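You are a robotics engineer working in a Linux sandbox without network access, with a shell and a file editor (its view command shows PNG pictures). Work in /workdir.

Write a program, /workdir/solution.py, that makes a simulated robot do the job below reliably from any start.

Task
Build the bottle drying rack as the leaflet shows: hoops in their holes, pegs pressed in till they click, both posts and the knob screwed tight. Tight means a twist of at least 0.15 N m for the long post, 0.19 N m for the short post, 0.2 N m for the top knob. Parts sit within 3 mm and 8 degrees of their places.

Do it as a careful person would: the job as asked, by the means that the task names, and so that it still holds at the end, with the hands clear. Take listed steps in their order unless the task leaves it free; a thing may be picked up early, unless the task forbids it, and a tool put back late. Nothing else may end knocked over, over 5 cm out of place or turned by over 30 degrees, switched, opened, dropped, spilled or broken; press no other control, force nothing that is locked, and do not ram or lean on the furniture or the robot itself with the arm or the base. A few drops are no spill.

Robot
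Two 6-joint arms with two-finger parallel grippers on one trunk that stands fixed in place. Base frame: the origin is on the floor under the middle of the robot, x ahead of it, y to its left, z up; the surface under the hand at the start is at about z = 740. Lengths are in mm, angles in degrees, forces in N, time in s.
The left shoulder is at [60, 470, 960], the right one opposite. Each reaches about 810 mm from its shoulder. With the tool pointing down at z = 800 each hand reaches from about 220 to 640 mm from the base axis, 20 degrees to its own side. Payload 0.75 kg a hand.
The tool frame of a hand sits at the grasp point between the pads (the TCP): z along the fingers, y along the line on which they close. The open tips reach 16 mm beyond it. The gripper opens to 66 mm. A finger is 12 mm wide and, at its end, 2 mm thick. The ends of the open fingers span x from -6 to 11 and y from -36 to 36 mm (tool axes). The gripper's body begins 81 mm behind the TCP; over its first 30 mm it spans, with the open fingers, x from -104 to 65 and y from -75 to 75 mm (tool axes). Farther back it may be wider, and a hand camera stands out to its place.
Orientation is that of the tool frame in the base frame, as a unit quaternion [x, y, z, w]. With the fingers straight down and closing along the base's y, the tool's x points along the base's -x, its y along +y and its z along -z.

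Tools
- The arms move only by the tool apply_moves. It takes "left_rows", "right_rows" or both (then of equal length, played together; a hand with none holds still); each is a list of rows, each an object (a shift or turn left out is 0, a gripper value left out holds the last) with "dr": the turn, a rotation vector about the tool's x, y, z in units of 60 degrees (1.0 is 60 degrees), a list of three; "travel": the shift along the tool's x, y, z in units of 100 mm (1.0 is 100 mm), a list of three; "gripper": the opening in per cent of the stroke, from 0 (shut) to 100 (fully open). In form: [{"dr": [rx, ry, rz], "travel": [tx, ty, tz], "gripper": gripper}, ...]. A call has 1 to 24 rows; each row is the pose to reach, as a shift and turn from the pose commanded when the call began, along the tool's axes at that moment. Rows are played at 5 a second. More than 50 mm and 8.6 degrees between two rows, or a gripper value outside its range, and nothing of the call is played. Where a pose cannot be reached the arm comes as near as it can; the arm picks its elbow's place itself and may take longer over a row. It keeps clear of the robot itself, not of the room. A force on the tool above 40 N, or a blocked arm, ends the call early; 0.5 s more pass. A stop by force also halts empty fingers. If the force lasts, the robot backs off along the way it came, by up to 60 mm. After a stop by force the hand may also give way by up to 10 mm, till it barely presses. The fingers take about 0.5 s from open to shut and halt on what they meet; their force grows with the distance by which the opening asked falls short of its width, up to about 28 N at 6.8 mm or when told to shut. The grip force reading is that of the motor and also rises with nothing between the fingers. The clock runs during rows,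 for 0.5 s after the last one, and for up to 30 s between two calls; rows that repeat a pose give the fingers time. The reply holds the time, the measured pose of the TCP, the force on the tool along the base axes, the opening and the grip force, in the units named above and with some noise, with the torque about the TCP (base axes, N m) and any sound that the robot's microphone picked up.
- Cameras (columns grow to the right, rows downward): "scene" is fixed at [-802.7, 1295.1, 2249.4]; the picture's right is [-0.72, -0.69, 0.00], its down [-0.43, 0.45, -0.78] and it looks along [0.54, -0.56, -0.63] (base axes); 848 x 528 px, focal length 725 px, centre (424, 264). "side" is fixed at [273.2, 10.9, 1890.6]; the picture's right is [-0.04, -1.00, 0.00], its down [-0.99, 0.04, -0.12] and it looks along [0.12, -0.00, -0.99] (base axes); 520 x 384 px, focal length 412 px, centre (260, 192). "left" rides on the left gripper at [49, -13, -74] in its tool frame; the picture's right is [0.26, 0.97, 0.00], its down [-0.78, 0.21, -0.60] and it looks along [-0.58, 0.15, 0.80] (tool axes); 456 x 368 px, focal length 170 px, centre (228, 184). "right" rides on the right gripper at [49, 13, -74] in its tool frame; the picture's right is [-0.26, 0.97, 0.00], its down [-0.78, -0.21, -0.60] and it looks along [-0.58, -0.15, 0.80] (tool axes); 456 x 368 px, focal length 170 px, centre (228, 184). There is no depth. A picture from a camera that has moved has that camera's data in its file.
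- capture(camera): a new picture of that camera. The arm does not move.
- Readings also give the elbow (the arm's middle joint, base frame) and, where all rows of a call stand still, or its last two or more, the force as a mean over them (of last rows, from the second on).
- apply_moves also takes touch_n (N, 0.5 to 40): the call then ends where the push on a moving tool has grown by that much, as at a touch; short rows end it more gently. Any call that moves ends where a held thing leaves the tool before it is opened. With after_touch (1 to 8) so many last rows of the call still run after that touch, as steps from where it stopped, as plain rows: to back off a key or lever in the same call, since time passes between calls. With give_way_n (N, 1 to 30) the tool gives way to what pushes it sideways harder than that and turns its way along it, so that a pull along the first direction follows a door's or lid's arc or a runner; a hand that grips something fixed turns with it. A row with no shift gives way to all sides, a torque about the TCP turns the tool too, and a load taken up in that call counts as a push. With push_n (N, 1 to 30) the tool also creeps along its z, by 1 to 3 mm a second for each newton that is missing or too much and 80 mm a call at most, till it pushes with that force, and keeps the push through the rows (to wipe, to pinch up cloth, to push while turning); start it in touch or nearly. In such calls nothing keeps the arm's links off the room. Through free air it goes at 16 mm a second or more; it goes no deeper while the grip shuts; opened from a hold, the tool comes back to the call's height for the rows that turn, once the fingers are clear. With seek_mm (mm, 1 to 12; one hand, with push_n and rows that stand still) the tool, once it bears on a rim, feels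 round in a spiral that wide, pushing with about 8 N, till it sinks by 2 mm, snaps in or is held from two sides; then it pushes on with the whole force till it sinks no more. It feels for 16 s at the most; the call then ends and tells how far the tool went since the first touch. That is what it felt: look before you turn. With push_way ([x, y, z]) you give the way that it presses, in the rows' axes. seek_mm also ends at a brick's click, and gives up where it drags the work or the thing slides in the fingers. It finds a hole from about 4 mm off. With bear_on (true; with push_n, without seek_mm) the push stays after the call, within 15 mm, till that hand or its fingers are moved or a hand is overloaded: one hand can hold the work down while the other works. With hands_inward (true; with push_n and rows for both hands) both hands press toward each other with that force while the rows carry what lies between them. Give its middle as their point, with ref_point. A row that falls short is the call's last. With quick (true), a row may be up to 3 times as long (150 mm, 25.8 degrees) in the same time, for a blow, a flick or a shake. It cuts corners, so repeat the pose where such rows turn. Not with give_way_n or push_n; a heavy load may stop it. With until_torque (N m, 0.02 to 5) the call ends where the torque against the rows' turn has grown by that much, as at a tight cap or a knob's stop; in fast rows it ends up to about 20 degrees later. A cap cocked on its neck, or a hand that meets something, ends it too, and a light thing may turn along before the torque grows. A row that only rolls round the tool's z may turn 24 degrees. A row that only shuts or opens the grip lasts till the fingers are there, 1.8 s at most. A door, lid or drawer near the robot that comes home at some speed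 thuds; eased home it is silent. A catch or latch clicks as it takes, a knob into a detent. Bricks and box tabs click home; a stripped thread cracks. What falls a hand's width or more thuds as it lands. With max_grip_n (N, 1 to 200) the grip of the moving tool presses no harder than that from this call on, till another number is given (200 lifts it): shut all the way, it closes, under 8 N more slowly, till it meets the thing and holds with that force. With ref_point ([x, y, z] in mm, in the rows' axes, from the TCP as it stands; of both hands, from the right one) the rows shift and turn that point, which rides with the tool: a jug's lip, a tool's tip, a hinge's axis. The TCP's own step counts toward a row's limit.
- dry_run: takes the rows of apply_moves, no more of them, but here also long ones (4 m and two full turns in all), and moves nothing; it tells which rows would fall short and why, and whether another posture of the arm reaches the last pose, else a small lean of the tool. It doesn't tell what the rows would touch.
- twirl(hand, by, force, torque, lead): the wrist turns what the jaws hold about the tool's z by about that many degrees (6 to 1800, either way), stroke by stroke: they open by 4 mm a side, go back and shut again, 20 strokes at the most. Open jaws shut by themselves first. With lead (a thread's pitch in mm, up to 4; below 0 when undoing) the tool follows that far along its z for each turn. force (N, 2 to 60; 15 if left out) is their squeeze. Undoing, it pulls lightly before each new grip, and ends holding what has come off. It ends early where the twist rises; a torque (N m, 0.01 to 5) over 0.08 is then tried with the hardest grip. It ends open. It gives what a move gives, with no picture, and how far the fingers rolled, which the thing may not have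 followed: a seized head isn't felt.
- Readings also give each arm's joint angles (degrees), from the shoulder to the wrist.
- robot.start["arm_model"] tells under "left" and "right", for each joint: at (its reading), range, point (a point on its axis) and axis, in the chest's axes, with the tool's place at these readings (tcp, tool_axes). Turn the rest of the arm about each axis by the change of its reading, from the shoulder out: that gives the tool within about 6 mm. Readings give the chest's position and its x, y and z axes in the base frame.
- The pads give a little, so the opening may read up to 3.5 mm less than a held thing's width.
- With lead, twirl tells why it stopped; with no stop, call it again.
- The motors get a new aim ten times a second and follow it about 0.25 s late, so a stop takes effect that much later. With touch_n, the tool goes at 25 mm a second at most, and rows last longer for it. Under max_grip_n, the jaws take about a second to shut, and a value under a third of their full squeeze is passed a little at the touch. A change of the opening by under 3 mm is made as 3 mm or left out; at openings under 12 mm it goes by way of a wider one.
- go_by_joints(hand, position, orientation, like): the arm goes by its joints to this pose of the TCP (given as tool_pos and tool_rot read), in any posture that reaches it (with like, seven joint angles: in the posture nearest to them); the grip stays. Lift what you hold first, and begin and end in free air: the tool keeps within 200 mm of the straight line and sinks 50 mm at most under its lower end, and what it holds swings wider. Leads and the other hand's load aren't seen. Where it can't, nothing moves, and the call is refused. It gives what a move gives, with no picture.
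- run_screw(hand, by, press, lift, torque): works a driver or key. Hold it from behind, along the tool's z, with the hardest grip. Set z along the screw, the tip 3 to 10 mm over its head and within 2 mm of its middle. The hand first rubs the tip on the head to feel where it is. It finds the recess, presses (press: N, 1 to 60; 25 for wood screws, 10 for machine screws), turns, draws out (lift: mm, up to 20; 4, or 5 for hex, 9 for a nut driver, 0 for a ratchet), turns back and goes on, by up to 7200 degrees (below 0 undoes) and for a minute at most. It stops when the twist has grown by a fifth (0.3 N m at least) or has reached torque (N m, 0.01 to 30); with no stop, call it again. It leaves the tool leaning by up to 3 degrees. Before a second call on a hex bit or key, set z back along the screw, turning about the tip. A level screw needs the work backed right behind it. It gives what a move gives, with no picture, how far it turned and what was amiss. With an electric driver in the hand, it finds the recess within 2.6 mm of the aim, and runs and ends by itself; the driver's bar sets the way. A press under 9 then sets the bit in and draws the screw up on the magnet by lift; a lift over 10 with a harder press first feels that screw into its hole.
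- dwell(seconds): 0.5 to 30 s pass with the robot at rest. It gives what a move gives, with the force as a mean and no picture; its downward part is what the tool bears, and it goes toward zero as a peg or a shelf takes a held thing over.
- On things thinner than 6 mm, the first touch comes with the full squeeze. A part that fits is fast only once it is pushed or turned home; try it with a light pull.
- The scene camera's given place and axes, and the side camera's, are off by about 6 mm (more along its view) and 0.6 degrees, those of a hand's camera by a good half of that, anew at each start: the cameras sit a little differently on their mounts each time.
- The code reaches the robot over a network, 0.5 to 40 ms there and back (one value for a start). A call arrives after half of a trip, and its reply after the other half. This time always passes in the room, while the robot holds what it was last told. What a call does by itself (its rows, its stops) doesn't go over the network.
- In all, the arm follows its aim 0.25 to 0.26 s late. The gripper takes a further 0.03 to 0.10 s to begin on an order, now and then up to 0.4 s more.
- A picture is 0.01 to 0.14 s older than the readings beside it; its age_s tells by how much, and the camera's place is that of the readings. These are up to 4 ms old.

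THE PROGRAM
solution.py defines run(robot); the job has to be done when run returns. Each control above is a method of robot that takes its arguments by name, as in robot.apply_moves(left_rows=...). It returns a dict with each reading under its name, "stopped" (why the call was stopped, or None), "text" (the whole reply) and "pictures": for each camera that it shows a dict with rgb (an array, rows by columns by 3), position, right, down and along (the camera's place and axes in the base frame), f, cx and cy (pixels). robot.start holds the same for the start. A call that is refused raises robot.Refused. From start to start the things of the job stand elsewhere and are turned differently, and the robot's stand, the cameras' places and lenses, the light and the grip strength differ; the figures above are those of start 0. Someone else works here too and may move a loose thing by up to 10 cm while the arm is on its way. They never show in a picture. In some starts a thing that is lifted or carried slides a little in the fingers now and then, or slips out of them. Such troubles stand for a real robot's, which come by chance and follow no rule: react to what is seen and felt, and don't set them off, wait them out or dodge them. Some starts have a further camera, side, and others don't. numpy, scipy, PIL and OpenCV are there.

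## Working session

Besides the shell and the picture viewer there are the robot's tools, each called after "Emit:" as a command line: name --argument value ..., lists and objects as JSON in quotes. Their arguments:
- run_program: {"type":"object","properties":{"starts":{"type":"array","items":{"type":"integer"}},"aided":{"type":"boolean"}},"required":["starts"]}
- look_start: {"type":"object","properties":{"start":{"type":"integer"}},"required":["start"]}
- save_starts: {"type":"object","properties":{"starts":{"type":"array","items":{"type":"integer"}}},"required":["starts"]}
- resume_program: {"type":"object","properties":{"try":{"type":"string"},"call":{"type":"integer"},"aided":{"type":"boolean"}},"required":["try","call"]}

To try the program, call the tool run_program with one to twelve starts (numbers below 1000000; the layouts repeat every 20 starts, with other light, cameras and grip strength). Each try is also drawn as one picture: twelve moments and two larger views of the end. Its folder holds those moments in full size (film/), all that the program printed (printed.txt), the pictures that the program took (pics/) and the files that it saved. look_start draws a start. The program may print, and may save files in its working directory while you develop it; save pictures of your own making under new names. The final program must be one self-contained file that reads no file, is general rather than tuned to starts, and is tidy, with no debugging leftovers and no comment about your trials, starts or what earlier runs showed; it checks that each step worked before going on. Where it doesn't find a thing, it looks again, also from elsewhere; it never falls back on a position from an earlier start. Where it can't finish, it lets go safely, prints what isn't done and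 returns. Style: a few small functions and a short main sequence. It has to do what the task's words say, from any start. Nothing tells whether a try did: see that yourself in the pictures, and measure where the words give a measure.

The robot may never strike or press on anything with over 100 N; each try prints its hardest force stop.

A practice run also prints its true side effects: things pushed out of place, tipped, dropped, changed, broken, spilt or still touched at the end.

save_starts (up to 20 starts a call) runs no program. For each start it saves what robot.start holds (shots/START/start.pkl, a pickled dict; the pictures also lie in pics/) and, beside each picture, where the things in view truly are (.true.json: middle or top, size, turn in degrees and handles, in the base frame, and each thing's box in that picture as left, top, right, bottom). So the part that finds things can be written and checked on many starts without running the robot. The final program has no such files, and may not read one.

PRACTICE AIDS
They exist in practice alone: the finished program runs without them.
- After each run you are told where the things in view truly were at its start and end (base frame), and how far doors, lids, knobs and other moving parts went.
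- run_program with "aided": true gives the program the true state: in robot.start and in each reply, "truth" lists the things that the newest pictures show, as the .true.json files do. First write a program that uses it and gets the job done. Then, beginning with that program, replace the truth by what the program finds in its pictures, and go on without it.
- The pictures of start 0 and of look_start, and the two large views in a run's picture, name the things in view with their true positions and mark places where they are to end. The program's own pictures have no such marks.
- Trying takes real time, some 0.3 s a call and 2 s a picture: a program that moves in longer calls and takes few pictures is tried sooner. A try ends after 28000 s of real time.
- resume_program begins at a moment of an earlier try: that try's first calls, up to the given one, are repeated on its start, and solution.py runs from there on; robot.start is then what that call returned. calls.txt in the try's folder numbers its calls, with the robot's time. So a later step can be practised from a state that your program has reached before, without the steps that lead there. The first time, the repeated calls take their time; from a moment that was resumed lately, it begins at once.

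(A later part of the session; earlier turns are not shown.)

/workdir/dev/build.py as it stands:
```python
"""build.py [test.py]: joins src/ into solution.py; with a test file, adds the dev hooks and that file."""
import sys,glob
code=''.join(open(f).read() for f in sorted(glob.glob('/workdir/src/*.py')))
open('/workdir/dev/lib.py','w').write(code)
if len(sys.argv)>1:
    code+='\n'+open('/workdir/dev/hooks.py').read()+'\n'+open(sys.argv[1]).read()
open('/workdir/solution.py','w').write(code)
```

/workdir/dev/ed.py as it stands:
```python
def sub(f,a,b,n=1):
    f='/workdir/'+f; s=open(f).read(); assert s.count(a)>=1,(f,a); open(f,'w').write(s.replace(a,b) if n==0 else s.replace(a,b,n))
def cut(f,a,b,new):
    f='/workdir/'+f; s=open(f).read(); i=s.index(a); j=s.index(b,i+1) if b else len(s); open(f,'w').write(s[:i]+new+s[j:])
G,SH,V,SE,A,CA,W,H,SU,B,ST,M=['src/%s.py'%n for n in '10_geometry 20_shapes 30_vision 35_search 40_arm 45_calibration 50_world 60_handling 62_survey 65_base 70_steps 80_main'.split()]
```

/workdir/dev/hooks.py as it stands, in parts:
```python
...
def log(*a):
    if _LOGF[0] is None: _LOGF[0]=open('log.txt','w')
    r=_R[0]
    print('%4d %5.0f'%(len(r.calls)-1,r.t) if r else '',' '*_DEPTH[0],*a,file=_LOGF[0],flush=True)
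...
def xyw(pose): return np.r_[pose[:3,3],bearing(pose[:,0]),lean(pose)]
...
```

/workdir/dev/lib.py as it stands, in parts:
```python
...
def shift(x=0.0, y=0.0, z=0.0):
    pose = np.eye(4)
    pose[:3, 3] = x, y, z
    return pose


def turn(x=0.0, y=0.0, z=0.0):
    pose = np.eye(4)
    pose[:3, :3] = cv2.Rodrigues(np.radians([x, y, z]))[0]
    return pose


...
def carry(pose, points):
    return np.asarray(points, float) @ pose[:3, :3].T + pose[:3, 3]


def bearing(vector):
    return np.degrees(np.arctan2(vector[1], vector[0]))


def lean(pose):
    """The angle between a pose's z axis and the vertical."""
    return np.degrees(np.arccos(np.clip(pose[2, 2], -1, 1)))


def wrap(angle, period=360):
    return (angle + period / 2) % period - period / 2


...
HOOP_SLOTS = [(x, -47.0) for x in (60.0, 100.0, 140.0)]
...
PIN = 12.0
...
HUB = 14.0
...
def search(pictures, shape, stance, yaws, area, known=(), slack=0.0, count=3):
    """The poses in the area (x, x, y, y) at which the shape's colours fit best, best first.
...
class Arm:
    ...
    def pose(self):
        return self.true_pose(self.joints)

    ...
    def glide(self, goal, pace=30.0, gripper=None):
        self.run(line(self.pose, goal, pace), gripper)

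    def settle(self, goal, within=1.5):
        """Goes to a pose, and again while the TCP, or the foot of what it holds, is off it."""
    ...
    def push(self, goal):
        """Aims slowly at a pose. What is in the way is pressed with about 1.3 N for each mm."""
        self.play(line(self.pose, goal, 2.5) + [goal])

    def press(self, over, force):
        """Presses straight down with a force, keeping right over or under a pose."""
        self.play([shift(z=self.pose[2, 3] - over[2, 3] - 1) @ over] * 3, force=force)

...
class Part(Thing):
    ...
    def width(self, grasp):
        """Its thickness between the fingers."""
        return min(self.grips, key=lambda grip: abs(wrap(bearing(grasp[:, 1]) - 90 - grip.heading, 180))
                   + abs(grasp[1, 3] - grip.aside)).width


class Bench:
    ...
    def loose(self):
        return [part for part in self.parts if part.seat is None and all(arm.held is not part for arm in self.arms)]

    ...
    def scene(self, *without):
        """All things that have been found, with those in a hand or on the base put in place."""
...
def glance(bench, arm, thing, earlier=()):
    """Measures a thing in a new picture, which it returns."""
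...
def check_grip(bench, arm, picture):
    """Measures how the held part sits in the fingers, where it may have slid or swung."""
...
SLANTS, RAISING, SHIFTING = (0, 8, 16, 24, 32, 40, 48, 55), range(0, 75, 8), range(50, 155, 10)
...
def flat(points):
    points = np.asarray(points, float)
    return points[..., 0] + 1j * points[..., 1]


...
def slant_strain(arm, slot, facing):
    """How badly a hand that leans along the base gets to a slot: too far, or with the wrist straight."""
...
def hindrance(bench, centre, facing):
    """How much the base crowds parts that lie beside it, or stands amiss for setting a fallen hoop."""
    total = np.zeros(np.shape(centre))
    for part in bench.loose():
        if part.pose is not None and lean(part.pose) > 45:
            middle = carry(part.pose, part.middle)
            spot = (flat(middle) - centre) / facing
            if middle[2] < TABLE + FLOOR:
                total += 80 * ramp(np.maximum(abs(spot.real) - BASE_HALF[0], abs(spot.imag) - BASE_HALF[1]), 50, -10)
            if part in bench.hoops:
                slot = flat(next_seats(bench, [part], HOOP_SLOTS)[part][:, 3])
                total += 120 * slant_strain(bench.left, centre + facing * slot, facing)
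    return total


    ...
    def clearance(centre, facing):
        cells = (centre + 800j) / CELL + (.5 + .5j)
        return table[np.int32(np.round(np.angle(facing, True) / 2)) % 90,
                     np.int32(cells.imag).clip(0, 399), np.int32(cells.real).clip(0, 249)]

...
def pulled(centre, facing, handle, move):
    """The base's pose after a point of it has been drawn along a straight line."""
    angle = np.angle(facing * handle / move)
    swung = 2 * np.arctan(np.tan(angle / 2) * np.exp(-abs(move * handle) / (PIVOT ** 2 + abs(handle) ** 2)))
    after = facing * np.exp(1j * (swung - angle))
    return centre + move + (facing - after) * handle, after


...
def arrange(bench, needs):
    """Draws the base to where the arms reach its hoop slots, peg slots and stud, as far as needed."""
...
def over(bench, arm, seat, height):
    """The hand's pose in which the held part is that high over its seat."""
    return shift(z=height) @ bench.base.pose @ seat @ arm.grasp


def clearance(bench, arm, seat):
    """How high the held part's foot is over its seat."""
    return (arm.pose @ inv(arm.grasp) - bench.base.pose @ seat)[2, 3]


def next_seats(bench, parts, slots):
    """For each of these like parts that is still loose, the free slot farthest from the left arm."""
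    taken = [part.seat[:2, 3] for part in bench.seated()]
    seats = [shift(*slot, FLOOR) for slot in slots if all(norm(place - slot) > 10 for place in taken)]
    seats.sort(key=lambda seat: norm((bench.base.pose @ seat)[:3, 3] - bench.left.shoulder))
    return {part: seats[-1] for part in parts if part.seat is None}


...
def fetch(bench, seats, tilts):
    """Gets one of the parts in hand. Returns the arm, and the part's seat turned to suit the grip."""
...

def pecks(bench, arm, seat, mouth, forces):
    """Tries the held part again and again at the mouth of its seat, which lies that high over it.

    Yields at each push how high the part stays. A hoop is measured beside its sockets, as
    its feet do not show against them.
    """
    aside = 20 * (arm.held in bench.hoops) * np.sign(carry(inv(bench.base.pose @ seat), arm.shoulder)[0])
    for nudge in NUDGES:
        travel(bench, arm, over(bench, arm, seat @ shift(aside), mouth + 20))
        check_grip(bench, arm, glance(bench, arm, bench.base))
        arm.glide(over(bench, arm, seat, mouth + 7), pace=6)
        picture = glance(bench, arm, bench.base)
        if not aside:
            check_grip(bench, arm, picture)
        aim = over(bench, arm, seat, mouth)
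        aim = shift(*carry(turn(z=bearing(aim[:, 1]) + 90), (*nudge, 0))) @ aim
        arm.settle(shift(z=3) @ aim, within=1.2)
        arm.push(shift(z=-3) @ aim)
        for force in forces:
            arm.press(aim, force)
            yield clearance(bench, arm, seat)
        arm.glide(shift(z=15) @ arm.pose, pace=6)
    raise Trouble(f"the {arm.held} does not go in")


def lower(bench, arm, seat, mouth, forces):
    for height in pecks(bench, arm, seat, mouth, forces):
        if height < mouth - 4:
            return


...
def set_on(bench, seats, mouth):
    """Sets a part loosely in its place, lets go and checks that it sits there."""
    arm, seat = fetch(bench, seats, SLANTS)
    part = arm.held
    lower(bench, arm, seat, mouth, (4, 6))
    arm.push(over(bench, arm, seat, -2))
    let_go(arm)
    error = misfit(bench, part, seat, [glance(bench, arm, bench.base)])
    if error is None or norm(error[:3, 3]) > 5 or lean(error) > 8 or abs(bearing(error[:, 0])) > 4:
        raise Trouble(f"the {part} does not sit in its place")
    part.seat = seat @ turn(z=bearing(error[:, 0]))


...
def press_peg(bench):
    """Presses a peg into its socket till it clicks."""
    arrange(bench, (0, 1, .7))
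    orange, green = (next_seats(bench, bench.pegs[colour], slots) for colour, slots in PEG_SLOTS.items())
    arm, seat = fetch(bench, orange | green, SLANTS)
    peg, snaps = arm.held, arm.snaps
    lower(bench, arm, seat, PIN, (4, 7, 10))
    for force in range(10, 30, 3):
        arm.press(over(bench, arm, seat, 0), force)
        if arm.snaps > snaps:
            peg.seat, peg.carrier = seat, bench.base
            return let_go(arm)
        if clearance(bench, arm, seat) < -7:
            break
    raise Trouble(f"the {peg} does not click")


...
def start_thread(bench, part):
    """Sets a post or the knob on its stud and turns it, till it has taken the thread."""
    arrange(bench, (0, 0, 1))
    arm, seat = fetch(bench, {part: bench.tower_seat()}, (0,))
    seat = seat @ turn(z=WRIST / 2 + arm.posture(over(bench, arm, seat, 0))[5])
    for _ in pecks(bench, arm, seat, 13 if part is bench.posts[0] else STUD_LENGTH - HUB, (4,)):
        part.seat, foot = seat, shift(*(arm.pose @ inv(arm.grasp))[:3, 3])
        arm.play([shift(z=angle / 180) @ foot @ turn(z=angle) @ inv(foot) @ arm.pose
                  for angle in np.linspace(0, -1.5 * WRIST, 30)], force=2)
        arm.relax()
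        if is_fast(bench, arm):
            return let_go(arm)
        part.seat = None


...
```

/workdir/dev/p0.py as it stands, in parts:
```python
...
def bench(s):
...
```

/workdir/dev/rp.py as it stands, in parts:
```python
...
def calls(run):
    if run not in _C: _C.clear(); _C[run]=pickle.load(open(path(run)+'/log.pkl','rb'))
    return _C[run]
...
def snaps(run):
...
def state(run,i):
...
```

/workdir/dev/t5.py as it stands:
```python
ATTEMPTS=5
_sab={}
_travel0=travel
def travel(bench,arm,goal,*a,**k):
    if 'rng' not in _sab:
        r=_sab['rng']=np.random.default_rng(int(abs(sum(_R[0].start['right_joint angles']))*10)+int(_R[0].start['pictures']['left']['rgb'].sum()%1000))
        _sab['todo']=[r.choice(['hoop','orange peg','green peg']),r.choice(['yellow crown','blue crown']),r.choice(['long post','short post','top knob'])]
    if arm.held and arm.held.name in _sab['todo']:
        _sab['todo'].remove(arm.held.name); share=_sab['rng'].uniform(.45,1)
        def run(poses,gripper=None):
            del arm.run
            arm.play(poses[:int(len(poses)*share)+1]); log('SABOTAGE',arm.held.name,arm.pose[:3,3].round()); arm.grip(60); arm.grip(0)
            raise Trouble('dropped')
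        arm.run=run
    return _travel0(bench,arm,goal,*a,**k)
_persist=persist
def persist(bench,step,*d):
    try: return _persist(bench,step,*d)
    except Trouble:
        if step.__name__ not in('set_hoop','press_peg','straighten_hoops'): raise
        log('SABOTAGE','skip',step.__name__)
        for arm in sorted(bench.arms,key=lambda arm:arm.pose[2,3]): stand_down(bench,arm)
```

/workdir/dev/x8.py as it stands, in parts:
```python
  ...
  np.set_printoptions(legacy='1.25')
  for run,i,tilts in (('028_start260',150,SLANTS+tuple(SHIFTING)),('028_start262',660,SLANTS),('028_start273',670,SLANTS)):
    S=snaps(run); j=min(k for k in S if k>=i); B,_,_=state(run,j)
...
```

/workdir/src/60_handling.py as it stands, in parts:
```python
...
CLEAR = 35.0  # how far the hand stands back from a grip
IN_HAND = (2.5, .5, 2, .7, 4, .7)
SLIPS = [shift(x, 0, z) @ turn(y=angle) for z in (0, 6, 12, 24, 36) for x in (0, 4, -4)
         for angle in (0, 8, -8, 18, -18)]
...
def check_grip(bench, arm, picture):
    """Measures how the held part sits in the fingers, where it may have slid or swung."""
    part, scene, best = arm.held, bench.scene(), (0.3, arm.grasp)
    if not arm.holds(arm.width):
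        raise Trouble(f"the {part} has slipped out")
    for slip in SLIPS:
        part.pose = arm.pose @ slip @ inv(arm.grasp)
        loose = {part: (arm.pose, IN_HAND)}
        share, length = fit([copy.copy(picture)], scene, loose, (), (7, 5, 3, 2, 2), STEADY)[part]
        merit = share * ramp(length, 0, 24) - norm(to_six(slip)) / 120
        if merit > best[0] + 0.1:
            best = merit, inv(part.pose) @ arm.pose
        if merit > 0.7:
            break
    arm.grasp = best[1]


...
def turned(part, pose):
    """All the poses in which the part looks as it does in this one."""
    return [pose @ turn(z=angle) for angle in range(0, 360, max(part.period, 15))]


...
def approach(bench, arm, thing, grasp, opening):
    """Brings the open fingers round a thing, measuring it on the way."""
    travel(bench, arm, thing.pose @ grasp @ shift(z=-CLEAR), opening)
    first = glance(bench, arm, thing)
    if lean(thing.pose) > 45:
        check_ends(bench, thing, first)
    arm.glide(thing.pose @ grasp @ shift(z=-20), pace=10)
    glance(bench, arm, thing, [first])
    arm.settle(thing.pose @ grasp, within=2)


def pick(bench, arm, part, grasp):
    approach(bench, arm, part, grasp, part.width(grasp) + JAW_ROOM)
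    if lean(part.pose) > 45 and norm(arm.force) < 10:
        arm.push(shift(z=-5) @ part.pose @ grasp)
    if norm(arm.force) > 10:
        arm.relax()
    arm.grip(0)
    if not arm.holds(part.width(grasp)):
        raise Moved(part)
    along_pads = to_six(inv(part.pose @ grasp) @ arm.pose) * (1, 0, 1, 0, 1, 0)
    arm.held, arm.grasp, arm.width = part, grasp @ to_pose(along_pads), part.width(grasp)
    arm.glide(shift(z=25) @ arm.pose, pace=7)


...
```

```bash
cd /workdir/dev; cat > e.py <<'E'
from ed import *
sub(B,'''                total += 120 * slant_strain(bench.left, centre + facing * slot, facing)''','''                arm = bench.left if abs(flat(middle - bench.left.shoulder)) < 690 else bench.right
                total += 120 * slant_strain(arm, centre + facing * slot, facing)''')
E
python3 e.py; cd ..; python3 dev/build.py dev/t0.py; cd dev; cat > x9.py <<'E'
from x8 import *
np.set_printoptions(legacy='1.25')
def fake(B):
    def pick(bench,arm,part,grasp): print('  pick',arm.name,part,'tilt %.0f w %.1f'%(180-lean(grasp),part.width(grasp)),'hand lean %.0f'%(180-lean(part.pose@grasp))); arm.held,arm.grasp=part,grasp
    def put_down(bench,arm,pose): print('  put',xyw(pose)); arm.held.pose=pose; arm.held=None
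    def drag(b,a,g,m):
        c,u=pulled(flat(b.base.place),flat(b.base.pose[:,0]),flat(carry(g,(3,0,12))),m); b.base.pose=shift(c.real,c.imag,740)@turn(z=np.angle(u,1)); print('  drag',xyw(b.base.pose))
    lib.pick,lib.put_down,lib.drag=pick,put_down,drag
for run,i in (('028_start260',116),('028_start260',190)):
    S=snaps(run); j=min(k for k in S if k>=i+2); B,_,_=state(run,j); fake(B)
    for a in B.arms: a.held=None
    part=[p for p in B.loose() if p.pose is not None and ('hoop' in p.name and lean(p.pose)>45)][0]
    try:
        while part.seat is None:
            lib.arrange(B,(1,.25,.25))
            a,seat=lib.fetch(B,next_seats(B,B.hoops,HOOP_SLOTS),SLANTS); a.held.seat=seat; a.held=None
    except Trouble as e: print(e)
E
python3 x9.py
```

```text
  pick right hoop tilt 60 w 56.6 hand lean 28
  put [ 596.6 -522.7  744.5  108.9   90. ]
  drag [ 417.2   53.8  740.  -110.6    0. ]
  drag [344.   60.  740.  -90.5   0. ]
  pick right hoop tilt 55 w 56.6 hand lean 35
  pick right hoop tilt 60 w 56.6 hand lean 28
  put [ 596.6 -522.7  744.5  108.9   90. ]
  drag [ 468.5   11.8  740.  -130.6    0. ]
  drag [ 443.4   28.1  740.  -136.8    0. ]
  drag [ 468.7   -4.4  740.  -147.9    0. ]
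  drag [ 456.5   24.6  740.  -153.8    0. ]
no hoop is to be had
```

```bash
cd /workdir; n=$(grep -n "SABOTAGE hoop" runs/028_start265/log.txt | head -1 | cut -d: -f1); sed -n "$n,+260p" runs/028_start265/log.txt | grep -vE "glance rack|push foot|press -> 4|push ->" | cut -c1-150 | sed 's/  */ /g' | head -84
```

```text
 57 126 SABOTAGE hoop [382. 41. 865.]
 58 128 grip ('tips', array([849.1, 848.9]))
 59 129 TROUBLE in travel dropped
 59 129 recover 1
 92 185 hunt -> ('hoop', '0.79', array([353., 5., 761., -10., 89.]), [([367.0, 346.0, 783.0], -103.0, 0), ([352.0, 278.0, 783.0], -103.0, 0),
 92 185 locate_parts -> [('hoop', array([353., 5., 761., -10., 89.])), ('short post', array([ 488., -643., 753., 70., 89.]))] base [ 463.
 92 185 recover -> ok cpu10
 92 185 plan -> none 
 92 185 plan -> none 
 92 185 pick ('left', 'hoop', array([352.5, 5. , 761.5, -10. , 88.7]), 'tilt 80', array([-15., 25., 28.]))
 95 204 glance hoop 0.85/198 d[ 0.5 0.5 -1.2 2.2]
 97 206 glance hoop 0.85/409 d[ 0. -0. 0.2 0.2]
 98 208 push 
 99 209 grip ('tips', array([757. , 757.3]))
 101 212 pick -> F [ 0.1 -1.2 -1.9] T -0.02 open 5.9 
 101 212 put_down [563.4 403.9 744.5 107.3 90. ]
 104 221 check_grip -> ('hoop 0.95/213 d[-0.4 0.2 1.2 1. ]', 'slid', array([-1.2, 0.3, 0.3]), '1') 
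 109 228 put_down -> done 
 109 228 bring_near -> ('hoop', True) 
 109 228 pick ('left', 'hoop', array([564.9, 403.4, 747.2, -6.1, 90.1]), 'tilt 48', array([-7., 0., 51.]))
 112 237 glance hoop 0.99/194 d[ 1. 0.4 -2.1 3. ]
 114 239 glance hoop 0.99/420 d[ 0.1 -0.1 -0. 0.2]
 115 241 push 
 117 243 grip ('tips', array([744.1, 744.8]))
 119 246 pick -> F [ 3.4 1.4 -3.4] T 0.03 open 55.9 
 119 246 pecks hoop
 122 257 check_grip -> ('hoop 0.94/220 d[-1.4 0.5 -0.2 1.6]', 'slid', array([-1.3, 0.6, -0.2]), '2') 
 130 267 press -> 6 foot [-0.5 -0.3 10.7]F [-0.8 0.8 7.9] T -0.17 open 55.9 
 133 271 check_grip -> ('hoop 0.94/219 d[-0.2 0. -0.1 0.4]', 'slid', array([-0.2, 0. , -0.1]), '0') 
 139 278 press -> 6 foot [-0.7 -0.3 10.6]F [-5.1 4.6 9.4] T -0.17 open 55.9 
 142 282 check_grip -> ('hoop 0.95/221 d[-0.2 0. -0.1 0.4]', 'slid', array([-0.2, 0. , -0.1]), '0') 
 148 289 press -> 6 foot [-0.8 0.3 10.7]F [-0.7 2.3 8.2] T -0.19 open 55.9 
 151 292 check_grip -> ('hoop 0.93/223 d[0. 0. 0.1 0.2]', 'slid', array([0. , 0. , 0.1]), '0') 
 158 301 press -> 6 foot [ 2.3 -1.4 12.2]F [ 0.5 -2.7 10. ] T 0.05 open 55.9 
 161 304 check_grip -> ('hoop 0.93/222 d[-0. 0. 0. 0.2]', 'slid', array([-0., 0., 0.]), '0') 
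 167 312 press -> 6 foot [-2.9 -0.8 12.4]F [ 0.9 -4.5 4.9] T 0.05 open 55.9 
 170 315 check_grip -> ('hoop 0.94/226 d[-0.1 0. -0. 0.3]', 'slid', array([-0.1, 0. , -0. ]), '0') 
 177 324 press -> 6 foot [-0.6 -1.2 11.6]F [-5.3 6.3 10.1] T -0.08 open 55.9 
 180 328 check_grip -> ('hoop 0.94/224 d[-0.1 0. -0. 0.2]', 'slid', array([-0.1, 0. , -0. ]), '0') 
 186 335 press -> 6 foot [ 1.3 0.5 12. ]F [ 0.4 -1.4 8.7] T 0.05 open 55.9 
 189 338 check_grip -> ('hoop 0.93/225 d[0. 0. 0.1 0.1]', 'slid', array([0. , 0. , 0.1]), '0') 
 197 348 press -> 6 foot [ 4.5 -0.5 12.3]F [ 0.8 -1.2 8. ] T 0.02 open 55.9 
 198 350 TROUBLE in set_hoop the hoop does not go in
 198 350 recover 2
 204 365 recover -> ok 
 204 365 pecks hoop
 206 369 check_grip -> ('hoop 0.92/225 d[-0.2 0.1 -0.1 0.4]', 'slid', array([-0.2, 0.1, -0.1]), '0') 
 216 382 press -> 6 foot [-0.7 -0.1 11.1]F [-1.3 -0.4 9.8] T -0.06 open 55.9 
 219 385 check_grip -> ('hoop 0.94/225 d[-0.2 -0.1 -0.1 0.4]', 'slid', array([-0.2, -0. , -0.1]), '0') 
 225 393 press -> 6 foot [ 1. -0.4 12.1]F [ 1.8 -2.4 4.2] T -0.03 open 55.9 
 228 396 check_grip -> ('hoop 0.93/226 d[-0. 0. -0.1 0.1]', 'slid', array([-0. , 0. , -0.1]), '0') 
 234 403 press -> 6 foot [-1.2 0.2 11.1]F [ 1.4 -0.9 7.2] T -0.17 open 55.9 
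 237 407 check_grip -> ('hoop 0.94/226 d[-0. 0. -0. 0.1]', 'slid', array([-0., 0., -0.]), '0') 
 244 415 press -> 6 foot [ 2.9 -0.5 12. ]F [-0.1 1.2 9.4] T -0.03 open 55.9 
 247 419 check_grip -> ('hoop 0.93/226 d[0. 0. 0.1 0.2]', 'slid', array([0. , 0. , 0.1]), '0') 
 253 426 press -> 6 foot [-3.3 -0.8 12.2]F [-2.7 4. 8.4] T 0.04 open 55.9 
 256 430 check_grip -> ('hoop 0.92/224 d[-0.1 -0. 0. 0.3]', 'slid', array([-0.1, -0. , 0. ]), '0') 
 262 437 press -> 6 foot [ 1.3 -2.2 12.4]F [ 2.8 -3.1 3.1] T 0.02 open 55.9 
 265 441 check_grip -> ('hoop 0.92/225 d[-0.1 -0. -0.1 0.1]', 'slid', array([-0.1, 0. , -0.1]), '0') 
 272 449 press -> 6 foot [ 1.1 0.9 12. ]F [ 0.2 -1. 9.3] T 0.01 open 55.9 
 275 453 check_grip -> ('hoop 0.92/225 d[0.1 0. 0.1 0.3]', 'slid', array([0.1, 0. , 0.1]), '0') 
 281 460 press -> 6 foot [ 4. 0.2 12.2]F [-1.8 0.2 11.1] T 0.14 open 55.9 
 282 462 TROUBLE in set_hoop the hoop does not go in
 282 462 recover 3
 288 477 put_down [475.4 412.6 743. -12.4 49.3]
 290 483 check_grip -> ('hoop 0.94/222 d[0. 0.1 0.1 0.7]', 'slid', array([-0.1, 0.1, 0.1]), '1') 
 296 492 put_down -> done 
 325 542 locate_parts -> [('hoop', array([464., 416., 737., -13., 79.])), ('short post', array([ 487., -643., 754., 114., 89.]))] base [ 463.
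 325 542 recover -> ok cpu9
 325 542 plan -> none 
 325 542 plan -> none 
 325 542 pick ('left', 'hoop', array([464. , 416.2, 737.2, -12.5, 79.1]), 'tilt 80', array([-12., 25., 47.]))
 327 555 glance hoop 1.00/183 d[-0.4 -1.7 7.9 8.9]
 329 557 glance hoop 1.00/376 d[ 0.1 -0.1 0.3 0.9]
 330 559 push 
 331 560 grip ('tips', array([742. , 740.9]))
 333 563 pick -> F [ 0.8 -0.2 -1.1] T 0.01 open 5.7 
 333 563 put_down [600.3 363.5 744.5 103.3 90. ]
 336 570 check_grip -> ('hoop 0.99/184 d[0.4 0.5 2. 1.6]', 'slid', array([-2. , -0.5, 0.4]), '2') 
 341 578 put_down -> done 
 341 578 bring_near -> ('hoop', True) 
 341 578 pick ('left', 'hoop', array([603.4, 362.7, 749.1, 38.8, 89.8]), 'tilt 55', array([-10., 0., 52.]))
 344 586 glance hoop 0.99/137 d[-0.3 0.8 -3.6 2.3]
 346 588 glance hoop 0.99/288 d[-0. -0.1 -0.1 0.1]
```

```bash
cd /workdir; n=$(grep -n "passed its limit" runs/028_start260/log.txt | head -1 | cut -d: -f1); sed -n "$((n-14)),+20p" runs/028_start260/log.txt | sed 's/  */ /g' | cut -c1-150; n=$(grep -n "SABOTAGE yellow" runs/028_start278/log.txt | head -1 | cut -d: -f1); sed -n "$n,+48p" runs/028_start278/log.txt | grep -vE "glance rack|push foot" | sed 's/  */ /g' | cut -c1-170
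```

```text
 649 1150 check_grip -> ('yellow crown 0.88/250 d[0. 0. 0.1 0.2]', 'slid', array([-0. , -0. , 0.1]), '0') 
 650 1151 push foot [ 0.3 -0. 28.1]
 651 1152 push -> foot [ 0.1 -0.1 19.5]F [0.4 1.4 1. ] T 0.04 open 29.5 
 652 1154 press -> 4 foot [ 0.5 -1.4 11.5]F [-0.9 0.1 0.7] T 0.01 open 29.5 
 652 1154 push foot [ 0.5 -1.4 11.5]
 653 1155 push -> foot [ 0.9 -0.1 0.2]F [ 2.3 -0.7 7.5] T -0.01 open 29.5 
 657 1160 glance rack base 0.94/492 d[ 0.6 -0.1 0.3 0.2]
 657 1160 misfit -> ('yellow crown', np.float64(105.00000000000004), (array([-0.6, -0.6, 0. , 0.1, 0.3, -0.2]), 'mid -0.5'), '0.89/213', [('y', 2.0)])
 657 1160 set_crown -> ok 
 657 1160 screw_on short post
 657 1160 plan -> none 
 657 1160 pick ('right', 'short post', array([ 407.9, -520.3, 755.4, -142. , 89.3]), 'tilt 64', array([ 0., 0., 47.]))
 660 1168 glance short post 0.91/140 d[-0.8 0.1 -0. 2.3]
 662 1169 glance short post 0.91/301 d[ 0.1 0. -0.2 0.6]
 663 1172 !! [] stopped in row 7 (right hand): the force on the tool passed its limit at 45 N (the readings are from after the stop); the commanded po
 663 1172 TROUBLE in move the right arm stopped in row 7 (right hand): the force on the tool passed its limit at 45 N (the readings are from after the
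 663 1172 recover 1
 696 1229 locate_parts -> [('hoop', array([ 695., -123., 742., -154., 87.])), ('short post', array([ 409., -520., 754., -108., 90.]))] base [ 424.8 19
 696 1229 recover -> ok cpu4
 696 1229 screw_on short post
 696 1229 plan -> none 
 387 665 SABOTAGE yellow crown [ 404. -176. 904.]
 388 666 !! ['heard: thud'] None
 388 666 grip ('tips', array([888.5, 888.3]))
 389 668 TROUBLE in travel dropped
 389 668 recover 1
 421 721 hunt -> ('yellow crown', '0.64', array([ 421., -213., 745., 53., 0.]), [([418.0, -213.0, 761.0], -37.0, 1)]) 
 421 721 hunt -> ('yellow crown', '0.64', array([ 421., -213., 745., 53., 0.]), [([418.0, -213.0, 761.0], -37.0, 1)]) 
 421 721 locate_parts -> [('short post', array([ 397., -428., 753., -84., 92.]))] base [ 365.1 32. 740. -107.5 0.1] cpu7
 421 721 recover -> ok cpu9
 421 721 pick ('right', 'yellow crown', array([ 420.9, -212.7, 745.2, 52.6, 0.1]), 'tilt 0', array([ 2., 0., 18.]))
 423 734 glance yellow crown 0.95/230 d[0.3 0.1 0.6 0.3]
 425 735 glance yellow crown 0.94/486 d[ 0.1 -0. 0.2 0.4]
 426 737 grip ('tips', array([747.8, 747.4]))
 428 740 pick -> F [-0.2 0.8 -2.4] T 0.02 open 30.9 
 428 740 pecks yellow crown
 430 744 check_grip -> ('yellow crown 0.18/164 d[2.6 7.6 2.8 9.1]', 'slid', array([0., 0., 0.]), '0') 
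 432 748 check_grip -> ('yellow crown 0.13/165 d[2.5 7.2 2.1 8.4]', 'slid', array([0., 0., 0.]), '0') 
 436 756 push -> foot [-0.4 -0. 21.1]F [0.2 0.6 1. ] T -0.01 open 30.6 
 437 757 press -> 4 foot [-0.5 -0.3 16. ]F [-2.4 -3.6 -0.3] T 0.07 open 30.6 
 438 759 push -> foot [0.4 0.4 0.8]F [0.1 0.2 6.9] T 0.00 open 30.6 
 442 764 misfit -> ('yellow crown', np.float64(105.0), (array([-0.3, 0.3, -0.2, 0.5, 0.5, -8.9]), 'mid -0.2'), '0.95/232', [('y', -7.0)]) 
 442 764 TROUBLE in set_crown the yellow crown does not sit in its place
 442 764 recover 2
 474 817 locate_parts -> [('short post', array([ 397., -428., 753., -85., 92.]))] base [ 365.4 31.7 740.1 -107.5 0.2] 
 474 817 recover -> ok 
 474 817 pick ('right', 'yellow crown', array([371.7, -80.6, 852.3, -24.3, 0.1]), 'tilt 0', array([ 2., 0., 18.]))
 476 826 glance yellow crown 0.97/218 d[0.4 0.6 0.6 0.3]
 478 827 glance yellow crown 0.97/474 d[0.1 0. 0. 0.1]
 479 829 grip ('tips', array([852.4, 852.4]))
 481 832 pick -> F [ 0. 0.3 -2.1] T -0.04 open 29.6 
 481 832 pecks yellow crown
 483 835 check_grip -> ('yellow crown 0.98/223 d[-0.2 0.2 -0.4 1.1]', 'slid', array([-0.2, 0.2, -0.4]), '1') 
 485 836 check_grip -> ('yellow crown 0.98/221 d[-0.1 0.1 0. 0.8]', 'slid', array([-0.1, 0.1, 0. ]), '1') 
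 487 839 push -> foot [ 0.4 -0.3 19. ]F [-0.4 1.5 1.1] T -0.05 open 29.6 
 488 840 press -> 4 foot [ 0.3 -0.3 14.7]F [-1.3 -2.2 1.2] T -0.01 open 29.6 
 489 842 push -> foot [ 0.1 -0.3 0.3]F [-1.1 -0.4 5.8] T -0.03 open 29.6 
 493 848 misfit -> ('yellow crown', np.float64(104.99999999999997), (array([ 0.5, -0. , 0.2, 1.2, 0.4, 0.5]), 'mid 0.5'), '0.96/226', [('y', 2.0)]) 
 493 848 set_crown -> ok 
 493 848 screw_on short post
```

```bash
cd /workdir/dev; cat > x10.py <<'E'
from rp import *
run='028_start265'; C=calls(run); S=snaps(run)
for i in [k for k in S if 120<k<160 or 346<k<372]:
    B,a,p=state(run,i); T=p.truth
    h=[t for t in T if 'hoop' in t['name'] and t['centre'][2]>800]; b=[t for t in T if 'base' in t['name']]
    if a.held and h and b:
        B.scene(); rel=inv(B.base.pose)@a.held.pose
        true=inv(shift(*b[0]['centre'][:2],740)@turn(z=b[0]['yaw']))
        print(i,'model',carry(rel,(0,0,37)),'%.1f %.1f'%(wrap(bearing(rel[:,0]),180),lean(rel)),'true',carry(true,h[0]['centre']),wrap(h[0]['yaw']-b[0]['yaw'],180),h[0]['tilt'],a.joints.round())
E
python3 x10.py; cd ..; awk '$1>=346 && $1<=385' runs/028_start265/log.txt | grep -E "press|misfit|push ->" | cut -c1-130
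```

```text
122 model [ 84.1 -46.4  85.8] 0.1 0.6 true [ 84.2 -46.5  86. ] 2.0 2 [ -71.   51.   76.   58.   52. -110.]
124 model [ 58.  -43.7  74.9] -0.2 0.7 true [ 58.2 -44.   75. ] 2.0 1 [ -68.   53.   74.   63.   49. -113.]
133 model [ 82.2 -46.5  87.7] -0.1 0.1 true [ 81.2 -46.4  88. ] 2.0 0 [ -71.   50.   77.   61.   52. -113.]
135 model [ 59.2 -46.1  75.2] 0.2 0.6 true [ 59.2 -46.   75. ] 3.0 1 [ -68.   53.   74.   63.   50. -113.]
142 model [ 81.3 -46.1  87.1] -0.4 0.3 true [ 80.2 -46.4  87. ] 2.0 0 [ -71.   51.   77.   62.   52. -114.]
144 model [ 59.7 -48.   75. ] 0.4 0.3 true [ 59.2 -48.   75. ] 3.0 0 [ -68.   53.   74.   63.   51. -113.]
151 model [ 81.4 -46.6  87.1] -0.1 0.3 true [ 80.2 -46.4  87. ] 3.0 0 [ -71.   51.   76.   61.   52. -113.]
153 model [ 59.  -47.4  75. ] 0.1 0.4 true [ 58.2 -47.   75. ] 3.0 1 [ -68.   53.   74.   63.   50. -114.]
354 model [ 77.8 -44.9  87.8] 0.4 0.3 true [ 77.2 -44.4  86. ] 0.0 1 [-72.  52.  77.  68.  54.  61.]
356 model [ 58.5 -47.4  72.4] 0.4 0.2 true [ 58.2 -47.   71. ] 0.0 0 [-70.  55.  76.  70.  53.  61.]
 348   592    push -> F [-8.8  3.  13.8] T -0.17 open 66.0 
 358   612   push -> foot [-0.2  0.6  6.9]F [-0.6 -0.3  2.2] T 0.01 open 56.1 
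 359   613   press -> 4 foot [-0.5  0.3  0.7]F [-1.4  3.9  2.9] T -0.05 open 56.1 
 360   614   push -> foot [ 0.2 -0.3  0.5]F [-2.7  5.4  5.1] T 0.01 open 56.1 
 364   618   misfit -> ('hoop', np.float64(59.99999999999994), (array([ 0.2, -0.3,  0.5, -0.1, -0.2,  0.1]), 'mid 0.1'), '0.86/144
 378   642   push -> foot [-0.5  0.4  7.4]F [-1.1  1.2  1.2] T 0.01 open 11.0 
 379   644   press -> 4 foot [-0.1  0.9  2.9]F [ 0.8 -1.9  1.8] T -0.05 open 11.0 
 380   645   push -> foot [ 0.2 -0.5  1.5]F [-0.8  0.7  7.3] T 0.06 open 11.0 
 384   649   misfit -> ('hoop', np.float64(100.0), (array([-0.2,  0. ,  1. , -0.1, -0.1, -0.2]), 'mid -0.3'), '0.81/68', [0, 0, 0]
```

```bash
cd /workdir/dev; cat > x10.py <<'E'
from rp import *
import re
def cases():
    yield '028_start265',[122,133,142,354]
    yield '028_start278',[430,432,483]
    for d in sorted(glob.glob('../runs/02[5678]_start*')):
        L=[l for l in open(d+'/log.txt')]; out=[]
        for k,l in enumerate(L):
            if re.search(r"pick -> .*open 5[4-7]",l):
                n=next((m for m in L[k:k+6] if 'check_grip' in m),None)
                if n and 'pecks' in ''.join(L[k:k+3]): out.append(int(n.split()[0]))
        if out and '265' not in d: yield d[8:],out
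for run,idx in cases():
  for i in idx:
    o=[]
    for doubt in ((2.5,.5,2,.7,4,.7),(2.5,.5,2,2,4,2),(2.5,1,2,1.5,4,5)):
        B,a,p=state(run,i); T=p.truth; part=a.held; lib.IN_HAND=doubt
        h=[t for t in T if part.name in t['name'] and t['centre'][2]>800]; b=[t for t in T if 'base' in t['name']]
        if not(h and b): break
        a.look=lambda:p; p=glance(B,a,B.base); check_grip(B,a,p)
        B.scene(); rel=inv(B.base.pose)@a.held.pose
        o.append('%5.1f (%.1f)'%(wrap(bearing(rel[:,0])-(h[0]['yaw']-b[0]['yaw']),90),lean(rel)))
    if o: print(run,i,part,*o,h[0]['tilt'],flush=True)
E
python3 x10.py
```

```text
028_start265 122 hoop  -2.3 (2.2)  -3.2 (2.2)  -4.0 (2.4) 2
028_start265 133 hoop  -2.5 (0.3)  -3.5 (0.3)  -3.7 (0.4) 0
028_start265 142 hoop  -2.9 (0.1)  -3.6 (0.1)  -3.8 (0.1) 0
028_start265 354 hoop   0.1 (1.0)  -0.1 (1.1)  -0.1 (1.1) 1
028_start278 430 yellow crown   9.3 (0.1)   0.5 (1.6)   0.4 (1.4) 1
028_start278 432 yellow crown   9.8 (0.1)   1.0 (1.1)   0.9 (1.0) 1
028_start278 483 yellow crown   0.7 (1.3)   0.8 (2.9)   0.8 (2.7) 1
026_start226 194 hoop   0.3 (0.6)  -0.9 (0.6)  -0.4 (0.6) 1
026_start230 191 hoop  -0.0 (0.2)  -0.5 (0.2)  -0.5 (0.2) 1
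026_start239 205 hoop  -0.7 (0.5)  -0.9 (0.1)  -0.9 (0.1) 1
027_start220 146 hoop   2.9 (0.9)   0.3 (1.1)   0.1 (1.2) 2
027_start252 155 hoop  -0.2 (0.5)  -2.1 (0.6)  -2.5 (0.6) 1
```

```bash
cd /workdir/dev; cat > e.py <<'E'
from ed import *
sub(H,'IN_HAND = (2.5, .5, 2, .7, 4, .7)\n','')
sub(H,'''        loose = {part: (arm.pose, IN_HAND)}
''','''        loose = {part: (arm.pose, (2.5, .5, 2, .7, 4, 4 if part in bench.crowns else .7))}
''')
sub(H,'where it may have slid or swung."""','where it may have slid or swung, and a crown turned."""')
sub(ST,'def pecks(bench, arm, seat, mouth, forces):','def pecks(bench, arm, seat, mouth, pushes):')
sub(ST,'''    Yields at each push how high the part stays. A hoop is measured beside its sockets, as
    its feet do not show against them.''','''    A push is a force and a twist in degrees. Yields after each how high the part stays.
    A hoop is measured beside its sockets, as its feet do not show against them.''')
cut(ST,'''        aim = over(bench, arm, seat, mouth)
''','''        arm.glide(shift(z=15)''','''        aim = over(bench, arm, seat, mouth)
        nudged = shift(*carry(turn(z=bearing(aim[:, 1]) + 90), (*nudge, 0)))
        arm.settle(shift(z=3) @ nudged @ aim, within=1.2)
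        arm.push(shift(z=-3) @ nudged @ aim)
        for force, twist in pushes:
            arm.press(nudged @ over(bench, arm, seat @ turn(z=twist), mouth), force)
            yield clearance(bench, arm, seat)
''')
sub(ST,'''def lower(bench, arm, seat, mouth, forces):
    for height in pecks(bench, arm, seat, mouth, forces):''','''def lower(bench, arm, seat, mouth, pushes):
    for height in pecks(bench, arm, seat, mouth, pushes):''')
sub(ST,'lower(bench, arm, seat, mouth, (4, 6))','lower(bench, arm, seat, mouth, [(4, 0), (6, 0), (5, 3.5), (5, -3.5)])')
sub(ST,'lower(bench, arm, seat, PIN, (4, 7, 10))','lower(bench, arm, seat, PIN, [(4, 0), (7, 0), (10, 0)])')
sub(ST,'STUD_LENGTH - HUB, (4,)):','STUD_LENGTH - HUB, [(4, 0)]):')
sub(H,'''    arm.settle(thing.pose @ grasp, within=2)
''','''    arm.settle(shift(z=3 * (lean(thing.pose) > 45)) @ thing.pose @ grasp, within=2)
''')
cut(H,'''    if lean(part.pose) > 45 and norm(arm.force) < 10:''','''    if norm(arm.force) > 10:''','''    for depth in (0, 2.5, 5) if lean(part.pose) > 45 else ():
        if norm(arm.force) < 10:
            arm.push(shift(z=-depth) @ part.pose @ grasp)
''')
sub(H,'''def pick(bench, arm, part, grasp):
''','''def pick(bench, arm, part, grasp):
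    """Takes a part and lifts it. For one that lies, the fingertips feel their way down to the surface."""
''')
E
python3 e.py; cd ..; python3 dev/build.py dev/t0.py; sed -n '/^def pick/,/^def let_go/p' src/60_handling.py; cd dev; (timeout 570 python3 p2.py 0 1 2 3 4 5 6 7 8 9 > p2a.txt 2>&1 & timeout 570 python3 p2.py 10 11 12 13 14 15 16 17 18 19 > p2b.txt 2>&1; wait); cat p2a.txt p2b.txt | cut -c1-200
```

```text
def pick(bench, arm, part, grasp):
    """Takes a part and lifts it. For one that lies, the fingertips feel their way down to the surface."""
    approach(bench, arm, part, grasp, part.width(grasp) + JAW_ROOM)
    for depth in (0, 2.5, 5) if lean(part.pose) > 45 else ():
        if norm(arm.force) < 10:
            arm.push(shift(z=-depth) @ part.pose @ grasp)
    if norm(arm.force) > 10:
        arm.relax()
    arm.grip(0)
    if not arm.holds(part.width(grasp)):
        raise Moved(part)
    along_pads = to_six(inv(part.pose @ grasp) @ arm.pose) * (1, 0, 1, 0, 1, 0)
    arm.held, arm.grasp, arm.width = part, grasp @ to_pose(along_pads), part.width(grasp)
    arm.glide(shift(z=25) @ arm.pose, pace=7)


def let_go(arm):
 0 dl0 dr12 [0 0 0] h24f h8 h0 o0 o0 o0 g16/95 g16/95 g8/95 l0 y0 s64/49 >up s0/47 b0 t0 4s
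 1 dl12 dr24 [ 0  0 54] h8 h8 h0 dl0 dl0 [47  0 17] o0 o0 o0 g8/95 g0/95 g0/95 l0 y0 s64/52 >up s0/47 b0 t0 14s
 2 s56f/53 >up dr0 dr24 dr0 [0 1 0] h16 h8 h8 o0 o0 o0 g24/95 g16/95 g16/95 l0 y0 s0/47 b0 t0 9s
 3 t0 >up dl12 dr0 [  0 145   9] h16 h0 h0 dr0 dr0 dr12 dr0 dr12 dr0 dr12 dr0 dl24 dr0 dl0 [107   0   0] o8 o0 o0 g24/95 g8/95 g0/95 l0 y0 s48/47 >up s0/47 b0 t0 14s
 4 dr0 [0 0 0] h16 h0 h0 o0 o0 o0 g0/95 g0/95 g0/95 l0 y0 s100/46 >LY s64/49 >up s0/47 b0 t0 5s
 5 [  0 128   0] h0 h0 h0 t8 >up dr0 dr24 dr0 dl24 dl12 [73  0  0] o8 o0 o0 g24/95 g16/95 g8/95 l0 y0 s56f/49 >up s0/47 b0 t0 8s
 6 dr0 dl0 dr0 [0 0 0] h16 h8 h8 o0 o0 o0 g24/95 g16/95 g16/95 l0 y0 s0/47 b0 t0 4s
 7 s90f/47 >LY dl24 dr12 [ 0 35  0] h16 h8 h8 dr0 dl12 [84  0  0] o8 o0 o0 g24/95 g8/95 g0/95 l0 y0 s56/47 >up s0/47 b0 t0 12s
 8 t0 >up dr24 dr0 dr24 dr0 [  0 152   0] h16 h16 h8 dr0 dr24 dr0 dr12 dr24 [159  32   0] o16 o0 o0 g32/95 g16/95 g8/95 l0 y0 s120/44 >LY s56/32 >up s0/47 b0 t0 18s
 9 dr0 dl12 dr0 [ 0 40  0] h16 h16 h8 dr0 dl12 [94  0  0] o8 o0 o0 g24/95 g8/95 g0/95 l0 y0 s48/47 >up s0/47 b0 t0 7s
10 s64/47 >up dr0 [0 0 0] h16 h8 h0 o0 o0 o0 g8/95 g8/95 g0/95 l0 y0 s0/47 b0 t0 3s
11 s56f/49 >up dr0 [0 0 0] h8 h0 h0 o0 o0 o0 g0/95 g0/95 g0/95 l0 y0 s0/47 b0 t0 3s
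12 s90f/47 >LY dr0 [1 0 0] h16 h0 h0 o0 o0 o0 g0/95 g0/95 g0/95 l0 y0 s64/50 >up s0/47 b0 t0 8s
13 dr0 dl0 dr0 [0 0 0] h16 h8 h0 o0 o0 o0 g24/95 g16/95 g16/95 l0 y0 s48/47 >up s0/47 b0 t0 4s
14 dl0 dr24 [ 1  5 26] h24 h8 h8 dr12 dl0 [76  0  0] o0 o0 o0 g16/95 g0/95 g0/95 l0 y0 s120/5 >LY s56f/49 >up s0/47 b0 t0 20s
15 dl0 dr12 [1 0 0] h16 h8 h0 o0 o0 o0 g8/95 g0/95 g0/95 l0 y0 s48f/30 >up s0/47 b0 t0 6s
16 t32 >up dr0 dl12 dr0 [ 2 58  0] h16 h16f h8 dr0 dl12 [51  0  1] o0 o0 o0 g24/95 g16/95 g8/95 l0 y0 s0/47 b0 t0 16s
17 dr0 dl0 dr0 [ 0 13  0] h16 h8 h8 dr0 dl0 [116   0   0] o8 o0 o0 g24/95 g8/95 g0/95 l0 y0 s100/46 >LY s64/50 >up s0/47 b0 t0 17s
18 dr12 [0 0 0] h16 h0 h0 o0 o0 o0 g0/95 g0/95 g0/95 l0 y0 s48/47 >up s0/47 b0 t0 2s
19 dr0 dl0 dr0 [0 2 0] h16 h8 h8 o0 o0 o0 g24/95 g16/95 g16/95 l0 y0 s0/47 b0 t0 7s
```

```bash
cd /workdir; python3 dev/build.py dev/t5.py
```

```text
(no output)
```

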